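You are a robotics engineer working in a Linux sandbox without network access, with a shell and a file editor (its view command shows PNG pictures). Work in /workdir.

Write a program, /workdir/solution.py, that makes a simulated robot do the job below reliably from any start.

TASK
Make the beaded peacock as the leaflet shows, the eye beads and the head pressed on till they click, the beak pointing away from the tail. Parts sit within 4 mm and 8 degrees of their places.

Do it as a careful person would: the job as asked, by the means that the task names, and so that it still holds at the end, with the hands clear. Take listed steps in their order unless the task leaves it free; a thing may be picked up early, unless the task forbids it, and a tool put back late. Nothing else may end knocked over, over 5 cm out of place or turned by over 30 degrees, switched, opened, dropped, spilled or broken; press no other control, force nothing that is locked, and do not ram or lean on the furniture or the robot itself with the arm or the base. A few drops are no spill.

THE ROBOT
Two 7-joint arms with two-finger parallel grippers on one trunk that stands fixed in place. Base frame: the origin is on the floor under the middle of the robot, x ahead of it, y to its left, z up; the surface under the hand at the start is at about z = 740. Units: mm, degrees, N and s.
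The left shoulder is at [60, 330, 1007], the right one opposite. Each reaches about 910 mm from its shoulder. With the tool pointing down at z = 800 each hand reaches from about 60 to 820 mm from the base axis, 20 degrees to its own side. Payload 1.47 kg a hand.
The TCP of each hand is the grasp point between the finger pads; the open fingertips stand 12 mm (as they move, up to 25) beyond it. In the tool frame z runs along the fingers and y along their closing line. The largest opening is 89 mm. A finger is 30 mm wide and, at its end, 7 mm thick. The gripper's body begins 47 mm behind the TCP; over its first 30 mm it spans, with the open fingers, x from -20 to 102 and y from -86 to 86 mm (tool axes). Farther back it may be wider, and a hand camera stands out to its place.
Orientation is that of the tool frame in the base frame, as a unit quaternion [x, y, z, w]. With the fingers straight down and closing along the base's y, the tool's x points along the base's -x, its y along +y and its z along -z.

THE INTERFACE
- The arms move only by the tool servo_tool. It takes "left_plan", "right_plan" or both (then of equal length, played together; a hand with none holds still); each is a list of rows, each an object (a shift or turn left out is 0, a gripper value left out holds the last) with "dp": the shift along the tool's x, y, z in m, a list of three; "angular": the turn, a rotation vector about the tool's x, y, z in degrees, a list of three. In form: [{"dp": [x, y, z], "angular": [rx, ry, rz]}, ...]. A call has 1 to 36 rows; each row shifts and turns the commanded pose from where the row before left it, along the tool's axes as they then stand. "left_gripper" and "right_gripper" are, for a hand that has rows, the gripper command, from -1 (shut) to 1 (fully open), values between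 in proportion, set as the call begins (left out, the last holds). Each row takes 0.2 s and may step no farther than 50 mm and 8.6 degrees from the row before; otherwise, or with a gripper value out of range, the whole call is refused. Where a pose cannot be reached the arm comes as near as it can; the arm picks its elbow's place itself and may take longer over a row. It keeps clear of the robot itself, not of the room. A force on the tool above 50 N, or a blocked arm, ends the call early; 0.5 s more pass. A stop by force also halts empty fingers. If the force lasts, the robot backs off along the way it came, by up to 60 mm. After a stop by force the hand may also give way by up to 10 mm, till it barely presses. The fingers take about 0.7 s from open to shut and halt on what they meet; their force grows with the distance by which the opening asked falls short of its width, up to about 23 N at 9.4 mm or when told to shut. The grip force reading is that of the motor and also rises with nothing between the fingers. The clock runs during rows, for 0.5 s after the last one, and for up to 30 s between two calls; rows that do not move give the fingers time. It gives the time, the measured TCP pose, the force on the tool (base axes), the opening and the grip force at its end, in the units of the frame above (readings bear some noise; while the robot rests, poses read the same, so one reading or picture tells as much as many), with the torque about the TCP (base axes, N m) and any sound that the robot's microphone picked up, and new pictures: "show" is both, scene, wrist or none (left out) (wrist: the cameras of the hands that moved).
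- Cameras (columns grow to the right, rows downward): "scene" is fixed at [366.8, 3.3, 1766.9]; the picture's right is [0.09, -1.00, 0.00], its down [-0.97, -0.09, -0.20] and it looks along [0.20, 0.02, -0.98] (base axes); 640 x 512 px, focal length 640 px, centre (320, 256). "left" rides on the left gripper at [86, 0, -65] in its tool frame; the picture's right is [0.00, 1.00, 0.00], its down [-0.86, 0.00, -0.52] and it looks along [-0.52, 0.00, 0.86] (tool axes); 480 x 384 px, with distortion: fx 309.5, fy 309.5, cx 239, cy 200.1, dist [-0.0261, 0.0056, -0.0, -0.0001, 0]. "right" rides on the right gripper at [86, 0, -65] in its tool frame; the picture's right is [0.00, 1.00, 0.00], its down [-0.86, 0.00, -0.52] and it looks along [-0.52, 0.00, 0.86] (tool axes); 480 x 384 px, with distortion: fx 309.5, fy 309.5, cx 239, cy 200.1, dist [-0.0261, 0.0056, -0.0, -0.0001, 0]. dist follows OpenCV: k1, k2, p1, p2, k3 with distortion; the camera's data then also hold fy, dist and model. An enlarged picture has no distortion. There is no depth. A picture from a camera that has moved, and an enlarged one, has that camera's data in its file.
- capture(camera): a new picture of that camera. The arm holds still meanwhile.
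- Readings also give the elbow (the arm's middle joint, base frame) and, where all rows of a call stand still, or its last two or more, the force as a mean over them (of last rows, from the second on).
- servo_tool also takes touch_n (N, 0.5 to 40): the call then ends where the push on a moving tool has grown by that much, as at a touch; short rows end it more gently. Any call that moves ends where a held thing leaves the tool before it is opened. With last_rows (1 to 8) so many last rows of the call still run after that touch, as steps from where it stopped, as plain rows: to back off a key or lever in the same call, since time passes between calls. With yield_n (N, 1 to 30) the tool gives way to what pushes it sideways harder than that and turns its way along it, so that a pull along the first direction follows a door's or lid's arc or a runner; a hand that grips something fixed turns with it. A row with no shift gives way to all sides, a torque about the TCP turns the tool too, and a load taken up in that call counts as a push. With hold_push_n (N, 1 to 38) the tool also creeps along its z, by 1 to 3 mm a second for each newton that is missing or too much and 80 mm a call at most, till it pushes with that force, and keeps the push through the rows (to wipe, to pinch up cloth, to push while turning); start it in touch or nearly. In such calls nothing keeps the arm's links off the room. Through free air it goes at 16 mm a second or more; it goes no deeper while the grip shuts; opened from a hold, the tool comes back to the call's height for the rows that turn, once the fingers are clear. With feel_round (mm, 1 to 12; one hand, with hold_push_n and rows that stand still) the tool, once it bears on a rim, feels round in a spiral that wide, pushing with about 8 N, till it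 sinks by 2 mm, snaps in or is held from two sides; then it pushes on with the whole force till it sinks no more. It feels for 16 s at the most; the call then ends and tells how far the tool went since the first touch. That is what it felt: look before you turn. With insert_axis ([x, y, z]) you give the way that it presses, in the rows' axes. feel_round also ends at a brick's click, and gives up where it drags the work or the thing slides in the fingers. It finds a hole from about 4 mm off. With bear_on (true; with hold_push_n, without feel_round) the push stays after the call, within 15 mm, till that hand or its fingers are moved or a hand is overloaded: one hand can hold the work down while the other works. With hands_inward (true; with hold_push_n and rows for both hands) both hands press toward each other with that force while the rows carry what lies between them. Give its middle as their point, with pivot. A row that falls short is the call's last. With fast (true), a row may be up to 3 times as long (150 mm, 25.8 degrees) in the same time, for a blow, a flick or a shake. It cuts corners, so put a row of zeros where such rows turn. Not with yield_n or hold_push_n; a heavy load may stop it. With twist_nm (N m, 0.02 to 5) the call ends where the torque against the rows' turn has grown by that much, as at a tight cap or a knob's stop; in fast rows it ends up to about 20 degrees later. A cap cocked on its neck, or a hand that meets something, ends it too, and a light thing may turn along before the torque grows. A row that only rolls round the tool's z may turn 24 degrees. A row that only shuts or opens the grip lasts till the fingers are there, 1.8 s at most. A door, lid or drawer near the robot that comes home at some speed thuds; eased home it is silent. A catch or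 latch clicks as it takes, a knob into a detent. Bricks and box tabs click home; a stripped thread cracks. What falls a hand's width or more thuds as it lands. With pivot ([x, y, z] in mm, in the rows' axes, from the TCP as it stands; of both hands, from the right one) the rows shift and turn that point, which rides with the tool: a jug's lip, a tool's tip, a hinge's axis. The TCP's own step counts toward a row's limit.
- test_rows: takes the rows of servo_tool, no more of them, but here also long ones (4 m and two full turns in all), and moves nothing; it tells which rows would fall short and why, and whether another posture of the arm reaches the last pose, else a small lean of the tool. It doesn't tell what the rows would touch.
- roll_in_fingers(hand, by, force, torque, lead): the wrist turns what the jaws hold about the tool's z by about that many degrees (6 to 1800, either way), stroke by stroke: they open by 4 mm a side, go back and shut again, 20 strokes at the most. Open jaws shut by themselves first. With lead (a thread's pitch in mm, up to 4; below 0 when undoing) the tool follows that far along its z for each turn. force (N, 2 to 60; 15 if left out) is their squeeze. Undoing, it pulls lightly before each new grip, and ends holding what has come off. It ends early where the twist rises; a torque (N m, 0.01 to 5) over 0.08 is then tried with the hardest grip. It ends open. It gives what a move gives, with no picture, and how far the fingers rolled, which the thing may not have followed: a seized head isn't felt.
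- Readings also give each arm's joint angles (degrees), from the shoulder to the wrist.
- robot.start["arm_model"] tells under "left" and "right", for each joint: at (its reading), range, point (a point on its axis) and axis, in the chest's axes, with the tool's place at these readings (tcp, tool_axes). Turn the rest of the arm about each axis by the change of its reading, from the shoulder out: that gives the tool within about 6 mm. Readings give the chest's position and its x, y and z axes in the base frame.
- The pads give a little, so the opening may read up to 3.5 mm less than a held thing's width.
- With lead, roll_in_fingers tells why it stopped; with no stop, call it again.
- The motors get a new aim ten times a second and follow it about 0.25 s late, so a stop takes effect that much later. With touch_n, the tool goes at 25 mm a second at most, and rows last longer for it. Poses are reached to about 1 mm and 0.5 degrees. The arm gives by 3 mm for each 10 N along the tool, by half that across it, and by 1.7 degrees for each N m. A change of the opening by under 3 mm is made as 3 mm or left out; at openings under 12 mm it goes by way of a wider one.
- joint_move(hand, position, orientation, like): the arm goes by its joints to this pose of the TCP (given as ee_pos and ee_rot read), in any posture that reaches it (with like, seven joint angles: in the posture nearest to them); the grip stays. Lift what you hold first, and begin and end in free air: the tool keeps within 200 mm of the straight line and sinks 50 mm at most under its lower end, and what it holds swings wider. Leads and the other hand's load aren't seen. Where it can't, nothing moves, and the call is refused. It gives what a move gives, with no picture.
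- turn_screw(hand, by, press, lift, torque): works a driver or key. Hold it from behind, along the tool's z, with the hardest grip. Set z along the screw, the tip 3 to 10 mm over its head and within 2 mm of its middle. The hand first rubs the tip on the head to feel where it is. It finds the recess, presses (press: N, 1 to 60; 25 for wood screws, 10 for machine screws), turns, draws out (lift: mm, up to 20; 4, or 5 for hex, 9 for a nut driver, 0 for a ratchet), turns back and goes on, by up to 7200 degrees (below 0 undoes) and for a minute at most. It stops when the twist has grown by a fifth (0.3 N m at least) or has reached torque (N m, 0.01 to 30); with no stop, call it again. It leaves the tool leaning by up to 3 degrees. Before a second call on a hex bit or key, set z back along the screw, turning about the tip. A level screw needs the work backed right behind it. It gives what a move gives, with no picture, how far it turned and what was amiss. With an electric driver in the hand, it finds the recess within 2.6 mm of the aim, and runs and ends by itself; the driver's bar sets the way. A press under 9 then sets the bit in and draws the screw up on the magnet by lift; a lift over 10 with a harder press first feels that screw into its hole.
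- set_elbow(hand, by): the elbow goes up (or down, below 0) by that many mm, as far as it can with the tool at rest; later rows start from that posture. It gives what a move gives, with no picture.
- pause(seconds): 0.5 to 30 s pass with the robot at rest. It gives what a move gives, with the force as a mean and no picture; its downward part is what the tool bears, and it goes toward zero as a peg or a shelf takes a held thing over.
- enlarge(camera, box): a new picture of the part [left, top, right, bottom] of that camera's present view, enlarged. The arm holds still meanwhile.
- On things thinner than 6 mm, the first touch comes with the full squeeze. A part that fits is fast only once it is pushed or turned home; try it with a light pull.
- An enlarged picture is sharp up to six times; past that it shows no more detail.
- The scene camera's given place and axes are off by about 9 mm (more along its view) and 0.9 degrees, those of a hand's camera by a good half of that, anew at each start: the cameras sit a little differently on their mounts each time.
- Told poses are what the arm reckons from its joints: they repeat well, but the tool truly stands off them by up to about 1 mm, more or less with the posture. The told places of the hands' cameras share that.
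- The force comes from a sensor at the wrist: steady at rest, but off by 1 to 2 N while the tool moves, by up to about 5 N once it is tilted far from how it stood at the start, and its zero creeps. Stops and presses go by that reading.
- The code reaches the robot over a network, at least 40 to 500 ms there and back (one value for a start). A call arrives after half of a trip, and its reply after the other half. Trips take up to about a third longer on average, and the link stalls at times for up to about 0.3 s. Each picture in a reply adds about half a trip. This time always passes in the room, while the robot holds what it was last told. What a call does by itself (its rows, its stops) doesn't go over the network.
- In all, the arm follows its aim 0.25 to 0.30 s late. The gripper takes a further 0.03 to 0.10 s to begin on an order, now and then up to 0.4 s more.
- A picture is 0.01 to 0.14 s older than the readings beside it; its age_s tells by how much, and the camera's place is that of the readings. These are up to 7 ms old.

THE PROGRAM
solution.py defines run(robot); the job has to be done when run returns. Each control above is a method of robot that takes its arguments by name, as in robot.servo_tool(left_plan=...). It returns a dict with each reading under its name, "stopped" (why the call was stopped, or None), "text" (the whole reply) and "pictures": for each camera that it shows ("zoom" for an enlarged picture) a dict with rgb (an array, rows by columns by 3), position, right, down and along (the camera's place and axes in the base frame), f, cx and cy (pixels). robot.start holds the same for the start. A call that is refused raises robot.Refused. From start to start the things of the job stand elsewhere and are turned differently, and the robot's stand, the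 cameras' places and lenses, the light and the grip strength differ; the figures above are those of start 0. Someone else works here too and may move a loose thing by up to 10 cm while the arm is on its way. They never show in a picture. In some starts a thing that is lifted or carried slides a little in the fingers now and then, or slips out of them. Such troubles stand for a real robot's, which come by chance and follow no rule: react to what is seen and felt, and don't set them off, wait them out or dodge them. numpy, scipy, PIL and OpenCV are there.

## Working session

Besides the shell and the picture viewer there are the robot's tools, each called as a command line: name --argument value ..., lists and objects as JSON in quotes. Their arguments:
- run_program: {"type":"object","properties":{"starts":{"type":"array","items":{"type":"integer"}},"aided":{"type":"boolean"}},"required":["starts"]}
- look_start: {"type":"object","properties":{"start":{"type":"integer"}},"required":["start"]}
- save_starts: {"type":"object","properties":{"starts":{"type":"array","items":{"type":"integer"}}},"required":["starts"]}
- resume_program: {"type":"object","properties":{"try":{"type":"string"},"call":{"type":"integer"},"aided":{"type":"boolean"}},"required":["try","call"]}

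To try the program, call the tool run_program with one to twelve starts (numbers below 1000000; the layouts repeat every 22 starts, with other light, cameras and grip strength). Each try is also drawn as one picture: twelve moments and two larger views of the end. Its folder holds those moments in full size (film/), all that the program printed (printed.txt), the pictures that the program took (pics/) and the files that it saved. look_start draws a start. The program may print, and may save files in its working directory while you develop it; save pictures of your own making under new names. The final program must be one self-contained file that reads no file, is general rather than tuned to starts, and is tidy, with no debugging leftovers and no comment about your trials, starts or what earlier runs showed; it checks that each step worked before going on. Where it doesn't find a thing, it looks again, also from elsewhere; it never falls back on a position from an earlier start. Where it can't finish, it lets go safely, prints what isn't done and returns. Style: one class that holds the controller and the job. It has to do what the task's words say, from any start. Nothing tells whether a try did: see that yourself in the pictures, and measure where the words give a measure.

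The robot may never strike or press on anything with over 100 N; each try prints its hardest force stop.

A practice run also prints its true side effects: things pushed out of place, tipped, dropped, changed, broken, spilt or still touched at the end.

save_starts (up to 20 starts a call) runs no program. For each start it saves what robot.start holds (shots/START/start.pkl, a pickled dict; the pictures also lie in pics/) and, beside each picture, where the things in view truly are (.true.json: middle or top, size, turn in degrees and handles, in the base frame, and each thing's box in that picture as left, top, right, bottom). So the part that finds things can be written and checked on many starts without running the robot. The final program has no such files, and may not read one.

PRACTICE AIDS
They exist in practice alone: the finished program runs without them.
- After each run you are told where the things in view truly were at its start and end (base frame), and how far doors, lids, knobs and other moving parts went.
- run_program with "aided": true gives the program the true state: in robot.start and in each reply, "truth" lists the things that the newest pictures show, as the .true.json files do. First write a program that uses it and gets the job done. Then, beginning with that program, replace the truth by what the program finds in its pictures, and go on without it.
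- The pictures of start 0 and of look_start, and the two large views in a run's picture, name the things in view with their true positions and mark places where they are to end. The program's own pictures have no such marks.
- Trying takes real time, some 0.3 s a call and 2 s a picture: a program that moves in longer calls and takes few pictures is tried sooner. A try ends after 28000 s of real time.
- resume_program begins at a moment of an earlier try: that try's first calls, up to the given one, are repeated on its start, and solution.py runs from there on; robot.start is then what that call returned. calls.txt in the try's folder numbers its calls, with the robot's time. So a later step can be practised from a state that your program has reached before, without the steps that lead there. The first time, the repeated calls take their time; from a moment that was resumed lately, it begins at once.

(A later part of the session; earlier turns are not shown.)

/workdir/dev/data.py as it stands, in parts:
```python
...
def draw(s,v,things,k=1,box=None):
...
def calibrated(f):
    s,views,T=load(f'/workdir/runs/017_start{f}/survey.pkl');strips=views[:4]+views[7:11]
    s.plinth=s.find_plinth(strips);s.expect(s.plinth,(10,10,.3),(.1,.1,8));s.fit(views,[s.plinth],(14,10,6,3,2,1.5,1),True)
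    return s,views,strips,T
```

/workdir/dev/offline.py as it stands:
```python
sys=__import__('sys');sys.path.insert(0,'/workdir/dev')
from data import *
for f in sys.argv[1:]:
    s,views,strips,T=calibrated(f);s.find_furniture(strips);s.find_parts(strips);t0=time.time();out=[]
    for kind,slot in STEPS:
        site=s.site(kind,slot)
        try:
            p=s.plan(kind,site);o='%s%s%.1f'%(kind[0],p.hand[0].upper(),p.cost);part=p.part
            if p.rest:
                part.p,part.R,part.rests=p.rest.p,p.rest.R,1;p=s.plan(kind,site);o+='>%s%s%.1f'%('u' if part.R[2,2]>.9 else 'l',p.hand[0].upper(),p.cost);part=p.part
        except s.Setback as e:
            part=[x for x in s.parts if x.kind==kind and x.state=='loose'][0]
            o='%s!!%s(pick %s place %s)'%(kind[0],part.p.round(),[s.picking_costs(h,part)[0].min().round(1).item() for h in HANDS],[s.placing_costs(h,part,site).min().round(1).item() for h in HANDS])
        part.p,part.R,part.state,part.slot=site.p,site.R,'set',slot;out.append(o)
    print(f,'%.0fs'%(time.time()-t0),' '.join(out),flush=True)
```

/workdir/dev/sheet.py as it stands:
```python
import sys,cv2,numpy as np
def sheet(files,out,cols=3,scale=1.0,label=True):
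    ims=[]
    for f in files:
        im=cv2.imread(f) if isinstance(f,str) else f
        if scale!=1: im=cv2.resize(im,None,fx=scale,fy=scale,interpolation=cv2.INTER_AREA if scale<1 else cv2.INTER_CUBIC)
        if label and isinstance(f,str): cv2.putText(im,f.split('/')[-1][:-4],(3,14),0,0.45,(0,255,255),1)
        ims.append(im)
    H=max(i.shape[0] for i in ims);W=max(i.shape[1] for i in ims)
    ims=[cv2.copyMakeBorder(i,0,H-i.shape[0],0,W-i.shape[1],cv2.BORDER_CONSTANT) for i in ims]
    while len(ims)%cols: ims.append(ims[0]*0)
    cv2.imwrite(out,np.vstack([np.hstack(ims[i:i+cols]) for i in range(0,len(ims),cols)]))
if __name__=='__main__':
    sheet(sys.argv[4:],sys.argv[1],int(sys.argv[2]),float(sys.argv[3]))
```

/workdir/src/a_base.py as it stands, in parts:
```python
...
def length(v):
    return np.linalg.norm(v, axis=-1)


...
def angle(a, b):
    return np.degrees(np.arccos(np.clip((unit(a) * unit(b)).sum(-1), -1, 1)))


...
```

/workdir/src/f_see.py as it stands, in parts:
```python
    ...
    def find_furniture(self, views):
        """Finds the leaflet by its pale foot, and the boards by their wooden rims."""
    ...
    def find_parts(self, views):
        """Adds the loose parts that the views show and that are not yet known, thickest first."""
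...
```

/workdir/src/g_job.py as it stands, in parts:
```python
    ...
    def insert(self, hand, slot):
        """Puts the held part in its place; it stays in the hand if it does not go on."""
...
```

```bash
cd /workdir
cat > /tmp/t.py <<'E'
sys=__import__('sys');sys.path.insert(0,'/workdir/dev')
from data import *
crops=[];D={}
for f in '0 2 3 6 7 8 11 13 16 19 20 21'.split():
    s,views,strips,T=calibrated(f);s.find_furniture(strips);s.find_parts(strips)
    for p in s.parts:
        if p.kind=='head' or (f=='20' and length(p.p-[743,-175,754])<5):
            v=strips[p.shown.argmax()];im=draw(s,v,[p],2.2,(p.p,240));cv2.putText(im,f,(3,14),0,.5,(0,255,255));crops.append(im);print(f,p.p,p.R[:,2].round(2)*10,'beak up',90-angle(p.R[:,0],Z).round(),end=' | ')
    for p in s.parts+s.boards+[s.plinth]: p.views=[]
    D[f]=dict(parts=[vars(p) for p in s.parts],boards=[vars(p) for p in s.boards],plinth=vars(s.plinth),leaflet=vars(s.leaflet),start=s.robot.start)
pickle.dump(D,open('dev/layouts.pkl','wb'))
sheet(crops,'v/s.png',7,.9)
g=s.grasps['head'];sl=angle(g.R[:,:,2],-Z).round();print(len(sl),[(a,int((sl==a).sum())) for a in np.unique(sl).tolist()])
E
python3 /tmp/t.py
```

```text
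0 [ 605.9 -140.5  758. ] [-3.5 -9.4  0. ] beak up 29.0 | 2 [ 469.3 -193.   748.6] [ 3.3 -9.4  0.3] beak up 30.0 | 3 [ 730.4 -282.4  749.2] [2.  9.8 0.5] beak up 14.0 | 6 [ 518.1 -198.7  749.1] [ 9.3 -3.7  0.8] beak up 24.0 | 7 [ 562.5 -209.   757.9] [-6.9  7.3 -0.1] beak up 31.0 | 8 [ 624.7 -266.8  757.9] [ 7.   7.1 -0.1] beak up 30.0 | 11 [ 690.4 -276.7  748.7] [-4.9 -8.7  0.5] beak up 19.0 | 13 [ 539.3 -208.3  757.8] [9.3 3.8 0.1] beak up 32.0 | 16 [ 648.  -317.5  757.5] [-1.2  9.9  0.1] beak up 32.0 | 19 [ 581.9 -268.9  757.2] [  0.8 -10.    0.2] beak up 30.0 | 20 [ 742.7 -174.6  753.8] [-9.5  3.  -0.3] beak up 88.0 | 20 [ 734.9 -217.   749.1] [  0.6 -10.    0.1] beak up 28.0 | 21 [571.4 -70.5 748.6] [8.2 5.7 0.8] beak up 26.0 | 4028 [(0.0, 144), (15.0, 280), (30.0, 308), (45.0, 348), (60.0, 488), (75.0, 564), (90.0, 600), (105.0, 600), (120.0, 696)]
```

View /workdir/v/s.png

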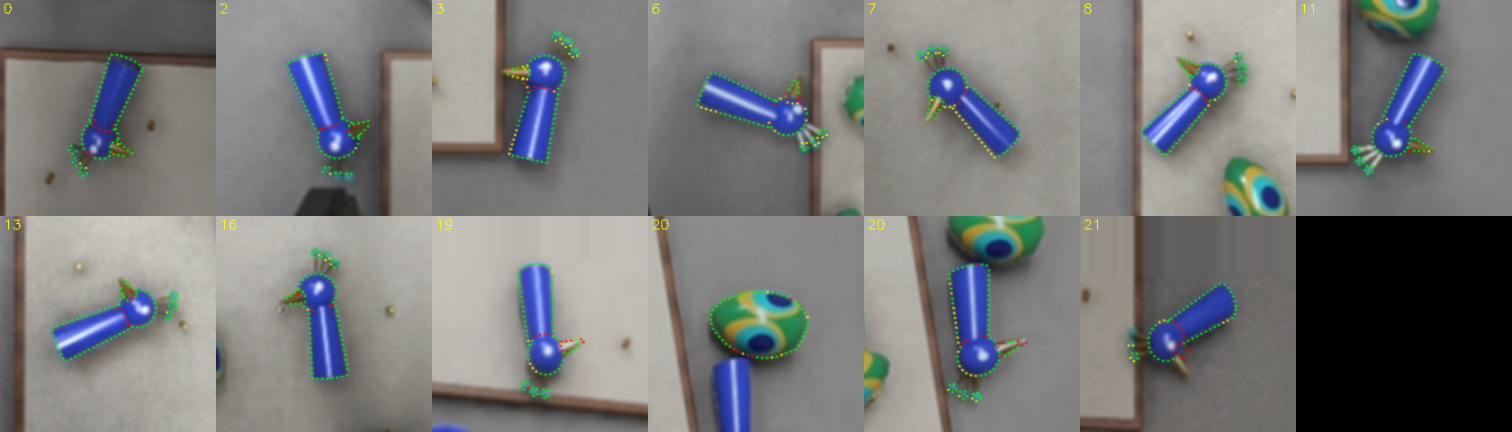

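```bash
cd /workdir && ls -la . src dev && cat build.sh && wc -l src/* && cat src/a_base.py
```

```text
.:
total 168
drwxr-xr-x 10 agent agent  4096 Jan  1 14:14 .
drwxr-xr-x 22 root  root   4096 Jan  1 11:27 ..
drwxr-xr-x  2 agent agent  4096 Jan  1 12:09 __pycache__
-rwxr-xr-x  1 agent agent   127 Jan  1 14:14 build.sh
drwxr-xr-x  2 agent agent  4096 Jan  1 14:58 dev
-rw-r--r--  1 agent agent 82918 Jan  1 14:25 lib.py
drwxr-xr-x  2 agent agent  4096 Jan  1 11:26 pics
drwxr-xr-x 29 agent agent  4096 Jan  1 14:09 runs
drwxr-xr-x 24 agent agent  4096 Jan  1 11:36 shots
-rw-r--r--  1 agent agent   484 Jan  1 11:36 show_truth.py
-rw-r--r--  1 agent agent 31924 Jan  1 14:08 solution.py
drwxr-xr-x  2 agent agent  4096 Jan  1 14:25 src
drwxr-xr-x  3 agent agent  4096 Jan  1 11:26 start0
drwxr-xr-x  2 agent agent  4096 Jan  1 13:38 v

dev:
total 400
drwxr-xr-x  2 agent agent   4096 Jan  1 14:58 .
drwxr-xr-x 10 agent agent   4096 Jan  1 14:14 ..
-rw-r--r--  1 agent agent   5333 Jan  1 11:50 ba.py
-rw-r--r--  1 agent agent   2758 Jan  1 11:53 ba2.py
-rw-r--r--  1 agent agent  49692 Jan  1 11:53 ba_all.pkl
-rw-r--r--  1 agent agent   8911 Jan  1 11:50 ba_toldcam.pkl
-rw-r--r--  1 agent agent   8911 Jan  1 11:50 ba_toldtcp.pkl
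-rw-r--r--  1 agent agent   4735 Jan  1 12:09 base.py
-rw-r--r--  1 agent agent   1425 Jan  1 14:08 collect.py
-rw-r--r--  1 agent agent   2082 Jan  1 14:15 data.py
-rw-r--r--  1 agent agent   5902 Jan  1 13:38 exp1.py
-rw-r--r--  1 agent agent    478 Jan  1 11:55 eyefit.pkl
-rw-r--r--  1 agent agent   1338 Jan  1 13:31 fake.py
-rw-r--r--  1 agent agent   2724 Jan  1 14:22 g1.py
-rw-r--r--  1 agent agent    494 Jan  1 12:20 headfit.pkl
-rw-r--r--  1 agent agent    934 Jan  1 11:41 kin0.py
-rw-r--r--  1 agent agent 227989 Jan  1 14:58 layouts.pkl
-rw-r--r--  1 agent agent    971 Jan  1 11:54 m1.py
-rw-r--r--  1 agent agent   1692 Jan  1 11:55 m2.py
-rw-r--r--  1 agent agent   2246 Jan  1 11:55 m3.py
-rw-r--r--  1 agent agent   3134 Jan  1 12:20 m4.py
-rw-r--r--  1 agent agent   1971 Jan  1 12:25 m5.py
-rw-r--r--  1 agent agent   4503 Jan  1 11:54 meas.py
-rw-r--r--  1 agent agent   1008 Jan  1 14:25 offline.py
-rw-r--r--  1 agent agent    808 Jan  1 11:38 sheet.py

src:
total 104
drwxr-xr-x  2 agent agent  4096 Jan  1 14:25 .
drwxr-xr-x 10 agent agent  4096 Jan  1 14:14 ..
-rw-r--r--  1 agent agent 11721 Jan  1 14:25 a_base.py
-rw-r--r--  1 agent agent 13365 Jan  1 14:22 a_sight.py
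-rw-r--r--  1 agent agent  1764 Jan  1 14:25 b_init.py
-rw-r--r--  1 agent agent  7870 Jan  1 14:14 c_arm.py
-rw-r--r--  1 agent agent  6674 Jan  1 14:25 d_plan.py
-rw-r--r--  1 agent agent  9122 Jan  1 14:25 e_move.py
-rw-r--r--  1 agent agent 12974 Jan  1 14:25 f_see.py
-rw-r--r--  1 agent agent 19428 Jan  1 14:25 g_job.py
#!/bin/bash
# usage: build.sh [dev hook]
cd /workdir; cat src/a_base.py src/a_sight.py src/[b-z]_*.py $1 > ${OUT:-solution.py}
  247 src/a_base.py
  249 src/a_sight.py
   33 src/b_init.py
  129 src/c_arm.py
  114 src/d_plan.py
  170 src/e_move.py
  210 src/f_see.py
  384 src/g_job.py
 1536 total
"""Assembles the beaded peacock. Units are mm, degrees and N, in the robot's base frame."""
from types import SimpleNamespace as Record

import cv2
import numpy as np
from scipy.spatial.transform import Rotation

X, Y, Z = np.eye(3)
HANDS = ("left", "right")
OTHER = {"left": "right", "right": "left"}
TABLE = 740.0

# A part's z runs from its foot, the end that goes on first, to its top. The head's x is its beak.
# Profiles are (height, radius) pairs, each of one convex piece.
SILK = [(-17.3, 5.7), (-12, 7.7), (-7, 8.8), (-2, 9.25), (2, 9.25), (7, 8.8), (12, 7.7), (17.3, 5.7)]
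PROFILES = {
    "quill": [[(-24, 5), (-23, 5.8), (-0.5, 5.8), (0.5, 5)], [(0.5, 2), (48, 2), (50, 1)],
              [(-50, 1), (-48, 2), (-24, 2)]],
    "navy": [SILK],
    "teal": [SILK],
    "eye": [[(-20.5, 7), (-14, 11.6), (-9, 13.2), (-4, 13.6), (0, 13.4), (4, 12.7), (9, 11.2), (14, 8.3),
             (17.5, 6), (20.2, 2)]],
    "body": [[(-21.3, 6), (-19, 10.9), (-16, 13.8), (-12, 16.3), (-7, 18.2), (-2.5, 18.9), (2.5, 18.9),
              (7, 18.2), (12, 16.3), (16, 13.8), (19, 10.9), (21.3, 6)]],
    "head": [[(-25, 8.7), (9, 6.4)]],
}
HEAD_BALL = ((1.9, 0, 15.6), 9.25)
HEAD_BEAK = ((10.9, 0, 14.8), 3.4, (22.8, 0, 12.6))
HEAD_CREST = ((-0.1, 0, 34.75), (-5.8, 0, 32.8), (-10.5, 0, 28.9))
COLOUR = {"quill": "plume", "navy": "blue", "teal": "teal", "eye": "plume", "body": "blue", "head": "head",
          "plinth": "gold"}
PIECE_COLOURS = {"quill": ["plume", "gold", "gold"], "navy": ["blue"], "teal": ["teal"], "eye": ["vivid"],
                 "body": ["blue"], "head": ["blue", "blue", "gold", "teal", "teal", "teal"]}
SEED_KINDS = {"green": ("eye", "quill"), "teal": ("teal",), "blue": ("navy", "body", "head")}
NEEDED = {"quill": 5, "navy": 3, "teal": 2, "eye": 5, "body": 1, "head": 1}
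FOOT = {kind: min(h for piece in pieces for h, _ in piece) for kind, pieces in PROFILES.items()}
# Where the fingers may close: heights on the part's axis, and depths behind the fingertips.
GRIP_HEIGHTS = {"quill": (26,), "navy": (0,), "teal": (0,), "eye": (-3,), "body": (0,), "head": (-8, 0)}
GRIP_DEPTHS = {"quill": (12, 6, 3), "navy": (12, 6.5, 4), "teal": (12, 6.5, 4), "eye": (15, 9, 5),
               "body": (16, 11, 7), "head": (14, 6, 4)}
# How to close on a part: which of those depths, how far off the pads' middle, the room to spare, and the cost.
GRIP_STYLES = ((0, 0, 10, 0.0), (1, 0, 10, 0.4), (1, 8, 10, 0.7), (1, -8, 10, 0.7), (1, 0, 5, 1.0),
               (1, 8, 5, 1.4), (1, -8, 5, 1.4), (2, 0, 5, 2.5), (2, 10, 5, 3.0), (2, -10, 5, 3.0))

# The plinth's frame lies on the table under its middle, with y from the post toward the tail.
SLAB = np.array([85.0, 58.0, 24.5])
HUB, HUB_RADIUS, HUB_HALF = np.array([0.0, 26.0, 37.0]), 40.0, 9.0
HOLE_ANGLES = (-44, -22, 0, 22, 44)
POST, POST_TOP, POST_SEAT = np.array([0.0, -24.0, 0.0]), 89.5, 35.0
# For each kind: how far its seat lies from the hub's centre, its quill's middle or the post's foot on the table,
# how far it slides once it has entered, and the hardest push that it gets.
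SEATS = {"quill": (68.6, 21.4, 12), "navy": (18.3, 49, 8), "teal": (18.3, 49, 8), "eye": (57, 13.5, 42),
         "body": (56.4, 54.5, 8), "head": (103, 11.5, 42)}
CLICKING = ("eye", "head")
# The leaflet's steps as (kind, hole in the hub); None stands for the post.
STEPS = ([("quill", slot) for slot in (0, 4, 1, 3, 2)] + [("navy", slot) for slot in (0, 4, 2)]
         + [("teal", slot) for slot in (1, 3)] + [("eye", slot) for slot in (0, 4, 1, 3, 2)]
         + [("body", None), ("head", None)])

# The boards: half their size, where their pegs stand, and the blocks on them.
BOARD_HEIGHT = 9.0
BOARDS = {
    "quill board": Record(half=np.array([83.0, 108.0]), pegs=[(-40, 42.5 * i) for i in range(-2, 3)],
                          blocks=[(np.array([39.0, -100, 0]), np.array([65.0, 100, 27]))], side=(60, 560)),
    "bead board": Record(half=np.array([83.0, 93.0]), blocks=[], side=(-500, 0),
                         pegs=[(51, 60), (51, 0), (51, -60), (-2, 60), (-2, 0), (-54.5, 30)]),
}
LEAFLET_HALF, LEAFLET_LEAN = 207.0, 30.0

LIFT = 50.0
HOVER = 12.0
OPEN_AIR = 24.0
HAND_BALLS = np.array([[0, 0, -5, 60], [0, -40, -65, 60], [0, 40, -65, 60], [0, 0, -130, 70], [80, 0, -90, 45]], float)

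CAMERA_PLACE = np.array([86.0, 0.0, -65.0])
CAMERA_AXES = np.array([[0, -0.8557, -0.5174], [1, 0, 0], [0, -0.5174, 0.8557]])


def unit(v):
    v = np.asarray(v, float)
    return v / np.maximum(np.linalg.norm(v, axis=-1, keepdims=True), 1e-9)


def length(v):
    return np.linalg.norm(v, axis=-1)


def turn(axis, degrees=1.0):
    """The rotation by `degrees` times the length of `axis`; both may be stacks."""
    vector = np.asarray(axis, float) * np.radians(degrees)[..., None]
    return Rotation.from_rotvec(vector.reshape(-1, 3)).as_matrix().reshape(vector.shape + (3,))


def turn_vector(R):
    """The rotation vectors of rotation matrices, in degrees."""
    return np.degrees(Rotation.from_matrix(R.reshape(-1, 3, 3)).as_rotvec()).reshape(R.shape[:-1])


def angle(a, b):
    return np.degrees(np.arccos(np.clip((unit(a) * unit(b)).sum(-1), -1, 1)))


def angle_about(axis, a, b):
    """The signed angle from a to b, seen along a unit axis."""
    return np.degrees(np.arctan2((np.cross(a, b) * axis).sum(-1),
                                 (a * b).sum(-1) - (a * axis).sum(-1) * (b * axis).sum(-1)))


def frame(z, x=X):
    """Axes with the given z, and with x as near to the given one as it can be."""
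    z = unit(z)
    x = np.asarray(x, float) + [1e-5, 2e-5, 3e-5]
    x = unit(x - z * (x * z).sum(-1, keepdims=True))
    return np.stack(np.broadcast_arrays(x, np.cross(z, x), z), -1)


def apply(R, v):
    return (R @ np.asarray(v, float)[..., None])[..., 0]


def ring(centre, axis, radius, count=32):
    t = np.linspace(0, 2 * np.pi, count, endpoint=False)
    return np.asarray(centre, float) + radius * np.c_[np.cos(t), np.sin(t)] @ frame(axis)[:, :2].T


def lathe(profile, count=32):
    return np.vstack([ring(h * Z, Z, r, count) for h, r in profile])


def ball(centre, radius, count=24):
    t = np.linspace(0, np.pi, count // 2 + 1)
    return centre + lathe(zip(radius * np.cos(t), radius * np.sin(t)), count)


def string(start, end, radius, step=4.0):
    """A row of balls (x, y, z, radius) from start to end."""
    points = np.linspace(start, end, int(length(np.subtract(end, start)) / step) + 2)
    return np.c_[points, np.full(len(points), radius)]


def filling(kind):
    """Balls that fill a part, in its own frame."""
    if kind == "quill":
        return np.vstack([string(-48 * Z, 48 * Z, 2, 3), string(-20 * Z, -4 * Z, 6, 3)])
    heights, radii = np.array(PROFILES[kind][0], float).T
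    fine = np.linspace(heights[0], heights[-1], 80)
    at = np.arange(heights[0] + 3, heights[-1] - 2, 3.0)
    inner = np.hypot(at[:, None] - fine, np.interp(fine, heights, radii)).min(1)
    ends = np.minimum(at - heights[0], heights[-1] - at) + 1.5
    balls = [np.c_[np.outer(at, Z), np.minimum(inner, ends)]]
    if kind == "head":
        balls += [np.r_[HEAD_BALL], string(HEAD_BEAK[0], HEAD_BEAK[2], 2.2, 3)]
        balls += [string(HEAD_BALL[0], tip, 2) for tip in HEAD_CREST]
    return np.vstack(balls)


FILLING = {kind: filling(kind) for kind in PROFILES}
PLINTH_BALLS = np.vstack(
    [np.r_[HUB + turn(Y, float(a)) @ Z * radius + y * Y, 5.2] for radius, step in ((35, 8), (26, 16), (16, 26))
     for a in range(-104, 105, step) for y in (-4.2, 4.2)]
    + [string(POST + 25 * Z, POST + (POST_TOP - 2) * Z, 2, 3), np.r_[POST + 27 * Z, 8]])


def placed(balls, p, R):
    return np.concatenate([p[..., None, :] + balls[:, :3] @ np.swapaxes(R, -1, -2),
                           np.broadcast_to(balls[:, 3:], p.shape[:-1] + (len(balls), 1))], -1)


def fingertip(opening):
    """How far the fingertips stand beyond the TCP."""
    return 25.5 - 13 * (opening / 89) ** 3


def hand_boxes(opening):
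    """The gripper as boxes in the tool frame, mirrored in y; indexed by box, low or high, axis and opening."""
    t, w = fingertip(opening), opening / 2
    boxes = [
        [(-15.5, w, t - 40), (15.5, w + 7, t)],
        [(-9, w + 6, t - 46), (9, w + 13.5, t - 9)],
        [(-15, w + 2, -47), (15, w + 21, t - 39)],
        [(-8, w + 15, -60), (8, w + 37, t - 51)],
        [(-9, 40, -92), (9, 55 + 0.78 * w, -34 - 0.54 * w)],
        [(-29, -54, -85), (29, 54, -44)],
        [(-40, -52, -185), (40, 52, -85)],
        [(-59, -20, -123), (-30, 20, -79)],
        [(70, -16, -102), (113, 16, -61)],
        [(30, -9, -128), (80, 9, -88)],
    ]
    return np.array([[[0 * w + value for value in corner] for corner in box] for box in boxes], np.float32)


def box_gap(points, low, high):
    """The signed distance of points from a box."""
    x, y, z = (np.maximum(low[i] - points[..., i], points[..., i] - high[i]) for i in range(3))
    outside = np.sqrt(np.maximum(x, 0) ** 2 + np.maximum(y, 0) ** 2 + np.maximum(z, 0) ** 2)
    return outside + np.minimum(np.maximum(np.maximum(x, y), z), 0)


def corners(low, high):
    return np.array([[x, y, z] for x in (low[0], high[0]) for y in (low[1], high[1]) for z in (low[2], high[2])])


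def hand_gap(points, opening):
    """The signed distance of points, given in the tool frame, from the gripper."""
    mirrored = np.concatenate([points[..., :1], abs(points[..., 1:2]), points[..., 2:]], -1)
    return np.min([box_gap(mirrored, low, high) for low, high in hand_boxes(opening)], 0)


def pieces_of(kind):
    """The convex pieces of a part, as clouds of surface points."""
    pieces = [lathe(profile, 16 if kind == "quill" else 32) for profile in PROFILES[kind]]
    if kind == "head":
        root, radius, tip = HEAD_BEAK
        along = np.subtract(tip, root)
        pieces += [ball(*HEAD_BALL), np.vstack([ring(root, along, radius, 12), ring(tip, along, 0.4, 12)])]
        pieces += [ball(centre, 2.0, 12) for centre in HEAD_CREST]
    return pieces


def grasp_table(kind):
    """All ways to hold a part: the tool's pose (p, R) in the part's frame, the width and a cost.

    Grasps of one family differ only by a turn about the axis of a round part."""
    skin = [lathe(zip(np.linspace(piece[0][0], piece[-1][0], 50), np.interp(
        np.linspace(piece[0][0], piece[-1][0], 50), *np.array(piece, float).T)), 24) for piece in PROFILES[kind]]
    skin = np.vstack(skin + pieces_of(kind))
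    rolls = np.arange(0, 360, 15)
    rows = []
    for height in GRIP_HEIGHTS[kind]:
        for rank, aside, spare, price in GRIP_STYLES:
            depth = GRIP_DEPTHS[kind][rank]
            for slant in range(-120, 121, 15):
                for group in (rolls[:, None] if kind == "head" else [rolls]):
                    R = turn(Z, group) @ turn(Y, 180.0 + slant)
                    x, y, z = ((skin - height * Z) @ R[0] + aside * X).T
                    pad = (abs(x) < 15.5) & (z < depth) & (z > depth - 40)
                    width = np.ptp(y[pad])
                    behind = (abs(x) < 16) & (z <= depth - 40)
                    if (abs(y[pad].max() + y[pad].min()) > 1 or width > (5 if kind == "quill" else 99)
                            or (abs(y[behind]) > width / 2 + 2).any() or (z < depth - 66).any()):
                        continue
                    p = height * Z - R @ (aside, 0, fingertip(width) - depth)
                    cost = price + 0.6 * (abs(slant) > 100) + 0.2 * (abs(slant) < 10)
                    values = len(rows), height, width, max(width + spare, 13), cost
                    rows.append([p, R] + [np.full(len(p), value) for value in values])
    names = "p", "R", "family", "height", "width", "opening", "cost"
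    return Record(**{name: np.concatenate(column) for name, column in zip(names, zip(*rows))})
```

```bash
cd /workdir && cat src/a_sight.py src/b_init.py src/c_arm.py
```

```text
# -------------------------------------------------------------------- pictures

def shape_of(kind):
    """What a camera sees of a thing: convex solids, and flat outlines that face one way."""
    def solid(points, colour):
        return Record(points=points, colour=colour, facing=None)

    def flat(points, colour, facing):
        return Record(points=points, colour=colour, facing=facing)

    if kind == "plinth":
        arc = np.vstack([HUB + HUB_RADIUS * turn(Y, np.linspace(-90, 90, 46)) @ Z,
                         [[side * HUB_RADIUS, HUB[1], SLAB[2]] for side in (-1, 1)]])
        return [solid(np.vstack([arc - HUB_HALF * Y, arc + HUB_HALF * Y]), "gold"),
                solid(POST + lathe([(POST_SEAT, 2), (POST_TOP - 2, 2), (POST_TOP, 1)], 16), "gold"),
                solid(POST + lathe([(SLAB[2], 12), (SLAB[2] + 2, 12)]), "gold"),
                flat(corners(-SLAB, SLAB)[1::2], "pale", Z)]
    if kind in BOARDS:
        half = np.r_[BOARDS[kind].half - 3, BOARD_HEIGHT]
        return [flat(corners(-half, half)[1::2], "no wood", Z)]
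    shape = [solid(points, colour) for points, colour in zip(pieces_of(kind), PIECE_COLOURS[kind])]
    if kind != "quill":
        ways = [-Z] if kind in ("eye", "head") else [-Z, Z]
        shape += [flat(ring(way * (-FOOT[kind] - 0.5), Z, 2.9, 16), "dark", way) for way in ways]
    return shape


SHAPES = {kind: shape_of(kind) for kind in [*PROFILES, *BOARDS, "plinth"]}


def colour_maps(image):
    """How much each pixel has of each colour, from 0 to 255, in a picture where the table is (1, 1, 1)."""
    hue, _, value = cv2.split(cv2.cvtColor(image, cv2.COLOR_RGB2HSV))
    vivid = (value - image.min(2)) / (value + 0.12)

    def band(x, low, high, soft):
        return np.clip(np.minimum(x - low, high - x) / soft + 0.5, 0, 1)

    strong = band(vivid, 0.23, 9, 0.16)
    warm = hue + 60 * np.maximum(vivid - 0.48, 0)
    maps = {"gold": strong * band(warm, 32, 75, 5), "green": strong * band(hue, 65, 160, 8),
            "teal": strong * band(hue, 160, 200, 8), "blue": strong * band(hue, 223, 262, 6),
            "wood": band(warm, 4, 31, 5) * band(vivid, 0.14, 9, 0.12), "pale": image.min(2) * 1.2 - 0.8}
    maps["plume"] = strong * np.maximum(band(warm, 32, 160, 5), 0.8 * band(hue, 150, 262, 8))
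    maps["head"] = np.maximum(maps["blue"], np.maximum(maps["gold"], maps["teal"]))
    maps["vivid"] = strong * (band(warm, 32, 205, 5) + band(hue, 223, 262, 6))
    maps["no wood"], maps["dark"] = 1 - maps["wood"], 1.25 - 1.3 * np.sqrt(value)
    return {name: (255 * np.clip(m, 0, 1)).astype(np.uint8) for name, m in maps.items()}


def project(view, points):
    """The pixels of points in a view, and how many mm a pixel spans at each."""
    local = (points - view.eye) @ view.axes
    span = np.maximum(local[..., 2], 1) / view.f
    return local[..., :2] / span[..., None] + view.centre, span


def sight_line(view, pixel):
    return view.axes @ np.r_[(pixel - view.centre) / view.f, 1]


def in_picture(view, pixels, margin=0):
    return ((pixels >= margin) & (pixels <= np.array(view.image.shape[1::-1]) - 1 - margin)).all(-1)


def sample(image, pixels):
    return cv2.remap(image, np.asarray(pixels, np.float32), None, cv2.INTER_LINEAR)


def paint(canvas, pixels, value):
    cv2.fillConvexPoly(canvas, cv2.convexHull((pixels * 8).astype(np.int32)), value, shift=3)


def silhouette(view, kind, p, R):
    """The pixels of each solid of a thing."""
    return [project(view, p + piece.points @ R.T)[0] for piece in SHAPES[kind] if piece.facing is None]


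def hand_blocks(p, R, opening):
    """A gripper as boxes (p, R, low corner, high corner), a little larger than life."""
    return [(p, R * [1, side, 1], low - 1.4, high + 1.4) for low, high in hand_boxes(opening) for side in (1, -1)]


def hidden(eye, points, world):
    """Which points lie behind a ball or a box of the world."""
    distance, ways = length(points - eye)[:, None], unit(points - eye)
    centres = world.balls[:, :3] - eye
    along = ways @ centres.T
    chord = np.maximum(world.balls[:, 3] - 0.6, 0) ** 2 - (centres ** 2).sum(1) + along ** 2
    behind = ((chord > 0) & (along > 0) & (along - np.sqrt(abs(chord)) < distance - 1.2)).any(1)
    p, R, low, high = (np.array(column, float) for column in zip(*world.boxes))
    origin = (eye - p)[:, None] @ R
    steps = (np.stack([low + 0.6, high - 0.6])[:, :, None] - origin) / (ways @ R + 1e-9)
    enter, leave = steps.min(0).max(2), steps.max(0).min(2)
    return behind | ((enter < leave) & (enter > 0) & (enter < distance.T)).any(0)


def outline(view, thing):
    """Points spread along the outline of a thing's pieces, their outward normals in the picture, and the pieces."""
    found = [(np.zeros((0, 3)), np.zeros((0, 2)), np.zeros(0, int))]
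    for index, piece in enumerate(SHAPES[thing.kind]):
        points = thing.p + piece.points @ thing.R.T
        if piece.facing is not None and angle(thing.R @ piece.facing, view.eye - points[0]) > (
                55 if piece.colour == "dark" else 80):
            continue
        pixels, span = project(view, points)
        if span.min() * view.f < 20:
            continue
        hull = cv2.convexHull(pixels.astype(np.float32), returnPoints=False)[:, 0]
        hull = np.r_[hull, hull[0]]
        sides = np.diff(pixels[hull], axis=0)
        run = np.r_[0, np.cumsum(length(sides))]
        step = max(2.5, 1.2 / span.mean(), run[-1] / 160)
        at = np.arange(step / 2, run[-1], step)
        side = np.searchsorted(run, at) - 1
        spread = np.column_stack([np.interp(at, run, column) for column in points[hull].T])
        found.append((spread, unit(sides[side])[:, ::-1] * [1, -1], np.full(len(at), index)))
    return [np.concatenate(column) for column in zip(*found)]


def find_edges(view, pixels, normals, colours, reach):
    """Along each normal, the offset in pixels of the edge that has its colour inside, and that edge's strength.

    The points first vote for a common shift, so that stray edges do not draw them apart."""
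    offsets = np.arange(-np.ceil(reach) - 3, np.ceil(reach) + 3.1, 0.5)
    line = pixels[:, None] + offsets[:, None] * normals[:, None]
    profile = sample(view.image, line)
    share = np.zeros(line.shape[:2])
    for name in set(colours):
        share[colours == name] = sample(view.maps[name], line[colours == name]) / 255
    contrast = length(profile[:, 6:-2] - profile[:, 2:-6])
    polarity = np.clip(1.6 * (share[:, :-8] - share[:, 8:]), 0, 1)
    strength = contrast / (contrast + 0.08) * polarity * in_picture(view, line[:, 4:-4], 3)
    offsets = offsets[4:-4]
    shifts = np.stack(np.meshgrid(*[np.linspace(-reach, reach, 15)] * 2), -1).reshape(-1, 2)
    shifts = shifts[length(shifts) <= reach]
    rows = np.arange(len(pixels))
    votes = strength[rows, np.round((shifts @ normals.T - offsets[0]) * 2).astype(int)].sum(1)
    expected = normals @ shifts[np.argmax(votes * (1 - 0.25 * (length(shifts) / reach) ** 2))]
    before, here, after = contrast[:, :-2], contrast[:, 1:-1], contrast[:, 2:]
    strength = strength[:, 1:-1] * (here >= before) * (here > after)
    near = np.exp(-0.5 * ((offsets[1:-1] - expected[:, None]) / max(reach / 3, 1.5)) ** 2)
    best = rows, np.argmax(strength * near, 1)
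    fine = 0.25 * (before[best] - after[best]) / np.minimum(before[best] - 2 * here[best] + after[best], -1e-6)
    return offsets[1:-1][best[1]] + np.clip(fine, -0.3, 0.3), strength[best] * (near[best] > 0.05)


def rest_turns(kind):
    """The ways in which a thing can stand or lie."""
    def spun(R, step, span=360):
        return turn(Z, np.arange(0, span, step, dtype=float)) @ R

    if kind == "plinth":
        return spun(np.eye(3), 8)
    if kind == "head":
        return np.vstack([spun(np.eye(3), 30)] + [spun(frame(X, Z) @ turn(Z, roll), 15) for roll in (-59.0, 59.0)])
    lying = spun(frame(X, Z), 7.5 if kind == "quill" else 15, 360 if kind in ("quill", "eye") else 180)
    return np.vstack([np.eye(3)[None], lying])


def floor_under(points, boxes, margin=0.0):
    """The height above the table of what a thing at each point would rest on."""
    heights = [np.where(box_gap((points - p) @ R * [1, 1, 0], low * [1, 1, 0] - 99 * Z, high + 99 * Z) < margin, high[2], 0)
               for p, R, low, high in boxes if R[2, 2] > 0.99 and high[2] < 50]
    return np.max(heights + [0 * points[..., 0]], 0)


def match(views, kind, eye, way, boxes=()):
    """The resting pose near a line of sight whose silhouettes cover the most of a thing's colour and the least
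    of any other: (area gained, share of the silhouette that it makes, p, R). Explained pixels count for nothing."""
    turns, cloud = rest_turns(kind), np.vstack([piece.points for piece in SHAPES[kind] if piece.facing is None])
    if kind == "plinth":
        cell, reach, rests, levels = 2.5, 28, np.zeros(len(turns)), np.zeros(1)
    else:
        cell, reach = 1.4, {"quill": 16, "head": 20}.get(kind, 10)
        rests, levels = -(cloud @ turns[:, 2].T).min(0), np.array([0, BOARD_HEIGHT, SLAB[2]])
    size = int(length(cloud).max() / cell) + 2
    centres = eye + way * ((TABLE + rests[:, None] + levels)[..., None] - eye[2]) / way[2]
    grid = np.stack(np.meshgrid(*[cell * np.arange(-reach, reach + 1)] * 2, [0]), -1).reshape(-1, 3)
    gain, seen = np.zeros(centres.shape[:2] + (len(grid),), np.float32), []
    half, middle = size + reach + 10, centres[:, 0].mean(0)
    for view in views:
        pixel, span = project(view, middle)
        span /= cell
        if not in_picture(view, pixel, -size / span / 2):
            continue
        window = pixel + np.stack(np.meshgrid(*[np.arange(-half, half + 1)] * 2), -1) / span
        free = sample(view.free, window) / np.float32(255)
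        evidence = free * (sample(view.maps[COLOUR[kind]], window) / np.float32(127.5) - 1)
        spots = np.float32((project(view, centres)[0] - pixel) * span + half)
        around = np.float32((project(view, middle + grid)[0] - pixel) * span)
        stamps = np.zeros((len(turns), 2 * size + 1, 2 * size + 1), np.uint8)
        for i, R in enumerate(turns):
            origin, scale = project(view, centres[i, 0])
            for pixels in silhouette(view, kind, centres[i, 0], R):
                paint(stamps[i], (pixels - origin) * scale / cell + size, 1)
            response = cv2.filter2D(evidence, -1, stamps[i].astype(np.float32), borderType=cv2.BORDER_CONSTANT)
            gain[i] += sample(response, spots[i][:, None] + around)
        seen.append((free, stamps, spots, around))
    best = gain.argmax(2)
    places, gain = centres + grid[best], gain.max(2)
    low, high = (floor_under(places, boxes, margin) for margin in (-4, 16))
    if kind == "quill":
        low, high = np.minimum(low, BOARD_HEIGHT), np.minimum(high, SLAB[2])
        high[0] = np.minimum(high[0], BOARD_HEIGHT)
    gain -= abs(gain) * np.where((levels < low) | (levels > high), 0.6, 0.06 * (levels != floor_under(places, boxes)))
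    i, level = np.unravel_index(gain.argmax(), gain.shape)
    area = sum(sample(free, (spots[i, level] + around[best[i, level]] + np.argwhere(stamps[i])[:, ::-1] - size)[None]).sum()
               for free, stamps, spots, around in seen)
    return gain.max(), gain.max() / max(area, 1), places[i, level], turns[i]


def deepest_spot(views, colour):
    """The middle of the thickest unexplained patch of a colour: (radius in mm, view, pixel)."""
    spots = []
    for view in views:
        mask = cv2.morphologyEx(view.maps[colour], cv2.MORPH_CLOSE, np.ones((5, 5), np.uint8))
        depth = cv2.distanceTransform(((mask > 110) & (view.seeds > 0)).astype(np.uint8), cv2.DIST_L2, 5)
        _, radius, _, pixel = cv2.minMaxLoc(depth)
        pixel = np.array(pixel, float)
        spots.append((radius * (TABLE + 20 - view.eye[2]) / sight_line(view, pixel)[2] / view.f, view, pixel))
    return max(spots, key=lambda spot: spot[0])


def find_flat(views, colour, height, strokes, x_range, y_range):
    """The pose, roughly square to the robot, at which weighted strokes cover the most of a colour on a level plane."""
    xs, ys = np.arange(300, 1000, 2.0), np.arange(-700, 760, 2.0)
    plane = np.stack(np.meshgrid(xs, ys, [TABLE + height]), -1)[:, :, 0]
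    total, count = np.zeros((2, len(ys), len(xs)), np.float32)
    for view in views:
        pixels = project(view, plane)[0]
        clear = sample(view.clear, pixels) / 255
        total += clear * sample(view.maps[colour], pixels)
        count += clear
    mosaic = total / np.maximum(count, 0.5)
    mosaic = (mosaic - np.median(mosaic[count > 0.5])) * (count > 0.5)
    allowed = (plane[..., :2] > (x_range[0], y_range[0])).all(-1) & (plane[..., :2] < (x_range[1], y_range[1])).all(-1)
    options = []
    for R in turn(Z, np.arange(-20, 21, 2.0)):
        stamp = np.zeros((241, 241), np.float32)
        for start, end, width, weight in strokes:
            ends = [tuple(np.round(((R[:2, :2] @ point) / 2 + 120) * 8).astype(int)) for point in (start, end)]
            cv2.line(stamp, *ends, weight, width // 2, shift=3)
        response = np.where(allowed, cv2.filter2D(mosaic, -1, stamp, borderType=cv2.BORDER_CONSTANT), -np.inf)
        best = np.unravel_index(response.argmax(), response.shape)
        options.append((response[best], plane[best] - height * Z, R))
    return max(options, key=lambda option: option[0])[1:]


class Peacock:
    """The controller and the job."""

    class Setback(Exception):
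        """A step did not work out and has to be tried afresh."""

    def __init__(self, robot):
        self.robot, self.now = robot, robot.start
        self.arms = {hand: self.read_arm(hand) for hand in HANDS}
        for hand, side in zip(HANDS, (1, -1)):
            p, R = np.array([440.0, 330 * side, 1030]), frame(X - 2 * Z, X)
            self.arms[hand].home = Record(p=p, R=R, q=self.inverse(hand, p[None], R[None])[0][0])
        self.aim = {hand: self.pose(hand) for hand in HANDS}
        self.mounts = {hand: (CAMERA_PLACE, CAMERA_AXES) for hand in HANDS}
        self.held = {hand: None for hand in HANDS}
        self.grasps = {kind: grasp_table(kind) for kind in PROFILES}
        self.greys, self.heard, self.bad_poses = {}, "", []
        self.calibrated = self.up_to_date = False
        self.parts, self.boards, self.plinth, self.leaflet = [], [], None, None

    def read_arm(self, hand):
        """The arm's geometry in the base frame, with joint ranges that leave some room."""
        model = self.now["arm_model"][hand]
        origin, chest = np.array(self.now["chest position"]), np.array(self.now["chest axes"])
        low, high = np.array(model["range"]).T
        tool = np.array(model["tool_axes"]) @ chest
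        return Record(at=np.array(model["at"]), points=origin + np.array(model["point"]) @ chest,
                      axes=unit(np.array(model["axis"]) @ chest), tcp=origin + np.array(model["tcp"]) @ chest,
                      tool=frame(tool[2], tool[0]),
                      low=np.maximum(low + 4, [-120, -100, -150, 38, -155, -80, -180]),
                      high=np.minimum(high - 4, [120, 110, 150, 170, 155, 120, 180]))

    # ---------------------------------------------------------------- kinematics

    def forward(self, hand, q):
        """Tool poses, and the joints' points and axes, at a stack of joint angles."""
        model = self.arms[hand]
        R, p = np.tile(np.eye(3), (len(q), 1, 1)), np.zeros((len(q), 3))
        points, axes = [], []
        for point, axis, step in zip(model.points, model.axes, np.radians(q - model.at).T):
            points.append(p + R @ point)
            axes.append(R @ axis)
            K = np.cross(np.eye(3), axis)
            R = R @ (np.eye(3) + np.sin(step)[:, None, None] * K + (1 - np.cos(step))[:, None, None] * (K @ K))
            p = points[-1] - R @ point
        return p + R @ model.tcp, R @ model.tool, np.stack(points, 1), np.stack(axes, 1)

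    def inverse(self, hand, p, R, seed=None):
        """Joint angles for a stack of poses, elbow up unless seeded, and the strain of each (inf: no reach)."""
        if seed is not None:
            return self.converge(hand, p, R, np.array(np.broadcast_to(seed, (len(p), 7)), float), 0)
        guesses = self.first_guesses(hand, p, R)
        q, strain = self.converge(hand, np.tile(p, (3, 1)), np.tile(R, (3, 1, 1)), guesses, 1)
        best = strain.reshape(3, -1).argmin(0) * len(p) + np.arange(len(p))
        return q[best], strain[best]

    def converge(self, hand, p, R, q, easing):
        """Damped least squares from q; `easing` lets the spare joint drift toward an upright elbow."""
        model = self.arms[hand]
        pull = easing * np.array([0, 0, 0.3, 0, 0.08, 0, 0.03])
        for step in range(30 if easing else 12):
            at, axes_now, points, axes = self.forward(hand, q)
            error = np.c_[(p - at) / 200, np.radians(turn_vector(R @ axes_now.transpose(0, 2, 1)))]
            J = np.concatenate([np.cross(axes, at[:, None] - points) / 200, axes], 2)
            drift = -np.radians(q) * pull * (step < 22)
            damped = J.transpose(0, 2, 1) @ J + 0.002 * np.eye(6)
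            change = drift + (J @ np.linalg.solve(damped, (error - (drift[:, None] @ J)[:, 0])[..., None]))[..., 0]
            q = q + np.degrees(change / np.maximum(1, abs(change).max(1, keepdims=True) / 0.5))
            q = np.clip(q, model.low, model.high)
        room = np.minimum(q - model.low, model.high - q)
        strain = (np.maximum(0, 1 - room / 20) ** 2).sum(1) * 2 + (q[:, 2] / 90) ** 2 + (q[:, 4] / 170) ** 2
        return q, np.where((length(error) < 0.004) & (points[:, 5, 2] > TABLE + 70), strain, np.inf)

    def first_guesses(self, hand, p, R):
        """Three stacks of joint angles near the poses: the wrist unrolled, and rolled either way."""
        model = self.arms[hand]
        out = p - 240 * R[:, :, 2] - model.points[0]
        far = np.clip(length(out) - 40, 220, 620)
        bend = np.degrees(np.arccos((far ** 2 - 298 ** 2 - 351 ** 2) / (2 * 298 * 351)))
        q = np.zeros((len(p), 7))
        q[:, 0] = np.degrees(np.arctan2(out[:, 1], out[:, 0])) * np.sign(model.axes[0, 2])
        q[:, 1] = angle(out, Z) - 0.55 * bend - 10
        q[:, 3] = bend + 23
        axes = self.forward(hand, q)[3]
        roll = angle_about(axes[:, 4], axes[:, 5], np.cross(axes[:, 4], R[:, :, 2]))
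        q, R = np.tile(q, (3, 1)), np.tile(R, (3, 1, 1))
        q[len(p):, 4] = np.r_[roll, roll - 180 * np.sign(roll)]
        for joint, column in ((5, 2), (6, 0)):
            _, now, _, axes = self.forward(hand, q)
            q[:, joint] = angle_about(axes[:, joint], now[:, :, column], R[:, :, column])
        return np.clip(q, model.low, model.high)

    def arm_balls(self, hand, q):
        """Balls round the upper arm, the forearm and the wrist."""
        p, R, points, _ = self.forward(hand, q)
        knuckle = p - 247 * R[:, :, 2]
        centres = [np.linspace(points[:, 0], points[:, 2], 4)[1:], np.linspace(points[:, 3], points[:, 5], 7),
                   [(points[:, 5] + knuckle) / 2, knuckle, p - 200 * R[:, :, 2]]]
        centres = np.concatenate(centres).transpose(1, 0, 2)
        return np.concatenate([centres, np.broadcast_to(np.r_[[62] * 10, 55, 52, 46][:, None], (len(q), 13, 1))], 2)

    # ---------------------------------------------------------------- obstacles

    def obstacles(self, without=()):
        """Everything on the table, as balls and as boxes (p, R, low corner, high corner)."""
        balls = [placed(FILLING[part.kind], part.p, part.R) for part in self.parts
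                 if part.state != "held" and not any(part is other for other in without)]
        blocks = []
        for board in self.boards:
            model = BOARDS[board.kind]
            plate = np.r_[-model.half, 0], np.r_[model.half, BOARD_HEIGHT]
            blocks += [(board.p, board.R, *block) for block in [plate] + model.blocks]
            balls.append(placed(np.array([(*peg, z, 2.5) for peg in model.pegs for z in (11, 15)]), board.p, board.R))
        if self.plinth:
            blocks.append((self.plinth.p, self.plinth.R, SLAB * [-1, -1, 0], SLAB))
            balls.append(placed(PLINTH_BALLS, self.plinth.p, self.plinth.R))
        for p, R, low, high in blocks:
            top = corners(low, high)[[1, 3, 7, 5, 1]]
            balls.append(placed(np.vstack([string(a, b, 0, 6) for a, b in zip(top, top[1:])]), p, R))
        blocks.append((TABLE * Z, np.eye(3), np.array([-3e3, -3e3, -500]), np.array([3e3, 3e3, 0])))
        if self.leaflet:
            blocks.append((self.leaflet.p, self.leaflet.R @ turn(Y, LEAFLET_LEAN),
                           np.array([-6, -LEAFLET_HALF - 40, -20]), np.array([250, LEAFLET_HALF + 40, 340])))
        if not self.parts:
            blocks.append((TABLE * Z, np.eye(3), np.array([400.0, -520, 0]), np.array([1100.0, 560, 112])))
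        return Record(balls=np.vstack(balls + [np.zeros((0, 4))]), boxes=blocks)

    @staticmethod
    def ball_clearance(world, balls):
        """The least gap between each set of a stack of balls and the world."""
        centres, radii = balls[..., :3], balls[..., 3]
        gap = np.min([box_gap((centres - p) @ R, low, high) for p, R, low, high in world.boxes], 0)
        flat = centres.reshape(-1, 3)
        near = world.balls[box_gap(world.balls[:, :3], flat.min(0), flat.max(0)) < radii.max() + world.balls[:, 3] + 40]
        if len(near):
            squares = (flat ** 2).sum(1)[:, None] + (near[:, :3] ** 2).sum(1) - 2 * flat @ near[:, :3].T
            gap = np.minimum(gap, (np.sqrt(np.maximum(squares, 0)) - near[:, 3]).min(1).reshape(gap.shape))
        return (gap - radii).min(-1)

    @staticmethod
    def clearance(world, p, R, opening):
        """The least gap between the gripper and the world, at a stack of poses."""
        opening = np.broadcast_to(np.float32(opening), len(p))
        points = np.vstack([corners(low, high) for low, high in hand_boxes(opening)]).transpose(2, 0, 1)
        points = p[:, None] + np.hstack([points, points * [1, -1, 1]]) @ R.transpose(0, 2, 1)
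        gap = np.min([box_gap((points - at) @ axes, low, high).min(1) for at, axes, low, high in world.boxes], 0)
        local = (world.balls[:, :3] @ R - (p[:, None] @ R)).astype(np.float32)
        pose, index = np.nonzero(box_gap(local, np.float32([-60, -92, -185]), np.float32([115, 92, 26]))
                                 < world.balls[:, 3] + 30)
        np.minimum.at(gap, pose, hand_gap(local[pose, index], opening[pose]) - world.balls[index, 3])
        return np.minimum(gap, 30)

    def path_clearance(self, world, p, R, opening, shifts):
        """The least clearance over shifted copies of the poses; a blocked pose is not followed further."""
        gap = np.full(len(p), 30.0)
        for shift in shifts:
            free = gap > 0
            if free.any():
                gap[free] = np.minimum(gap[free], self.clearance(world, (p + shift)[free], R[free], opening[free]))
        return gap
```

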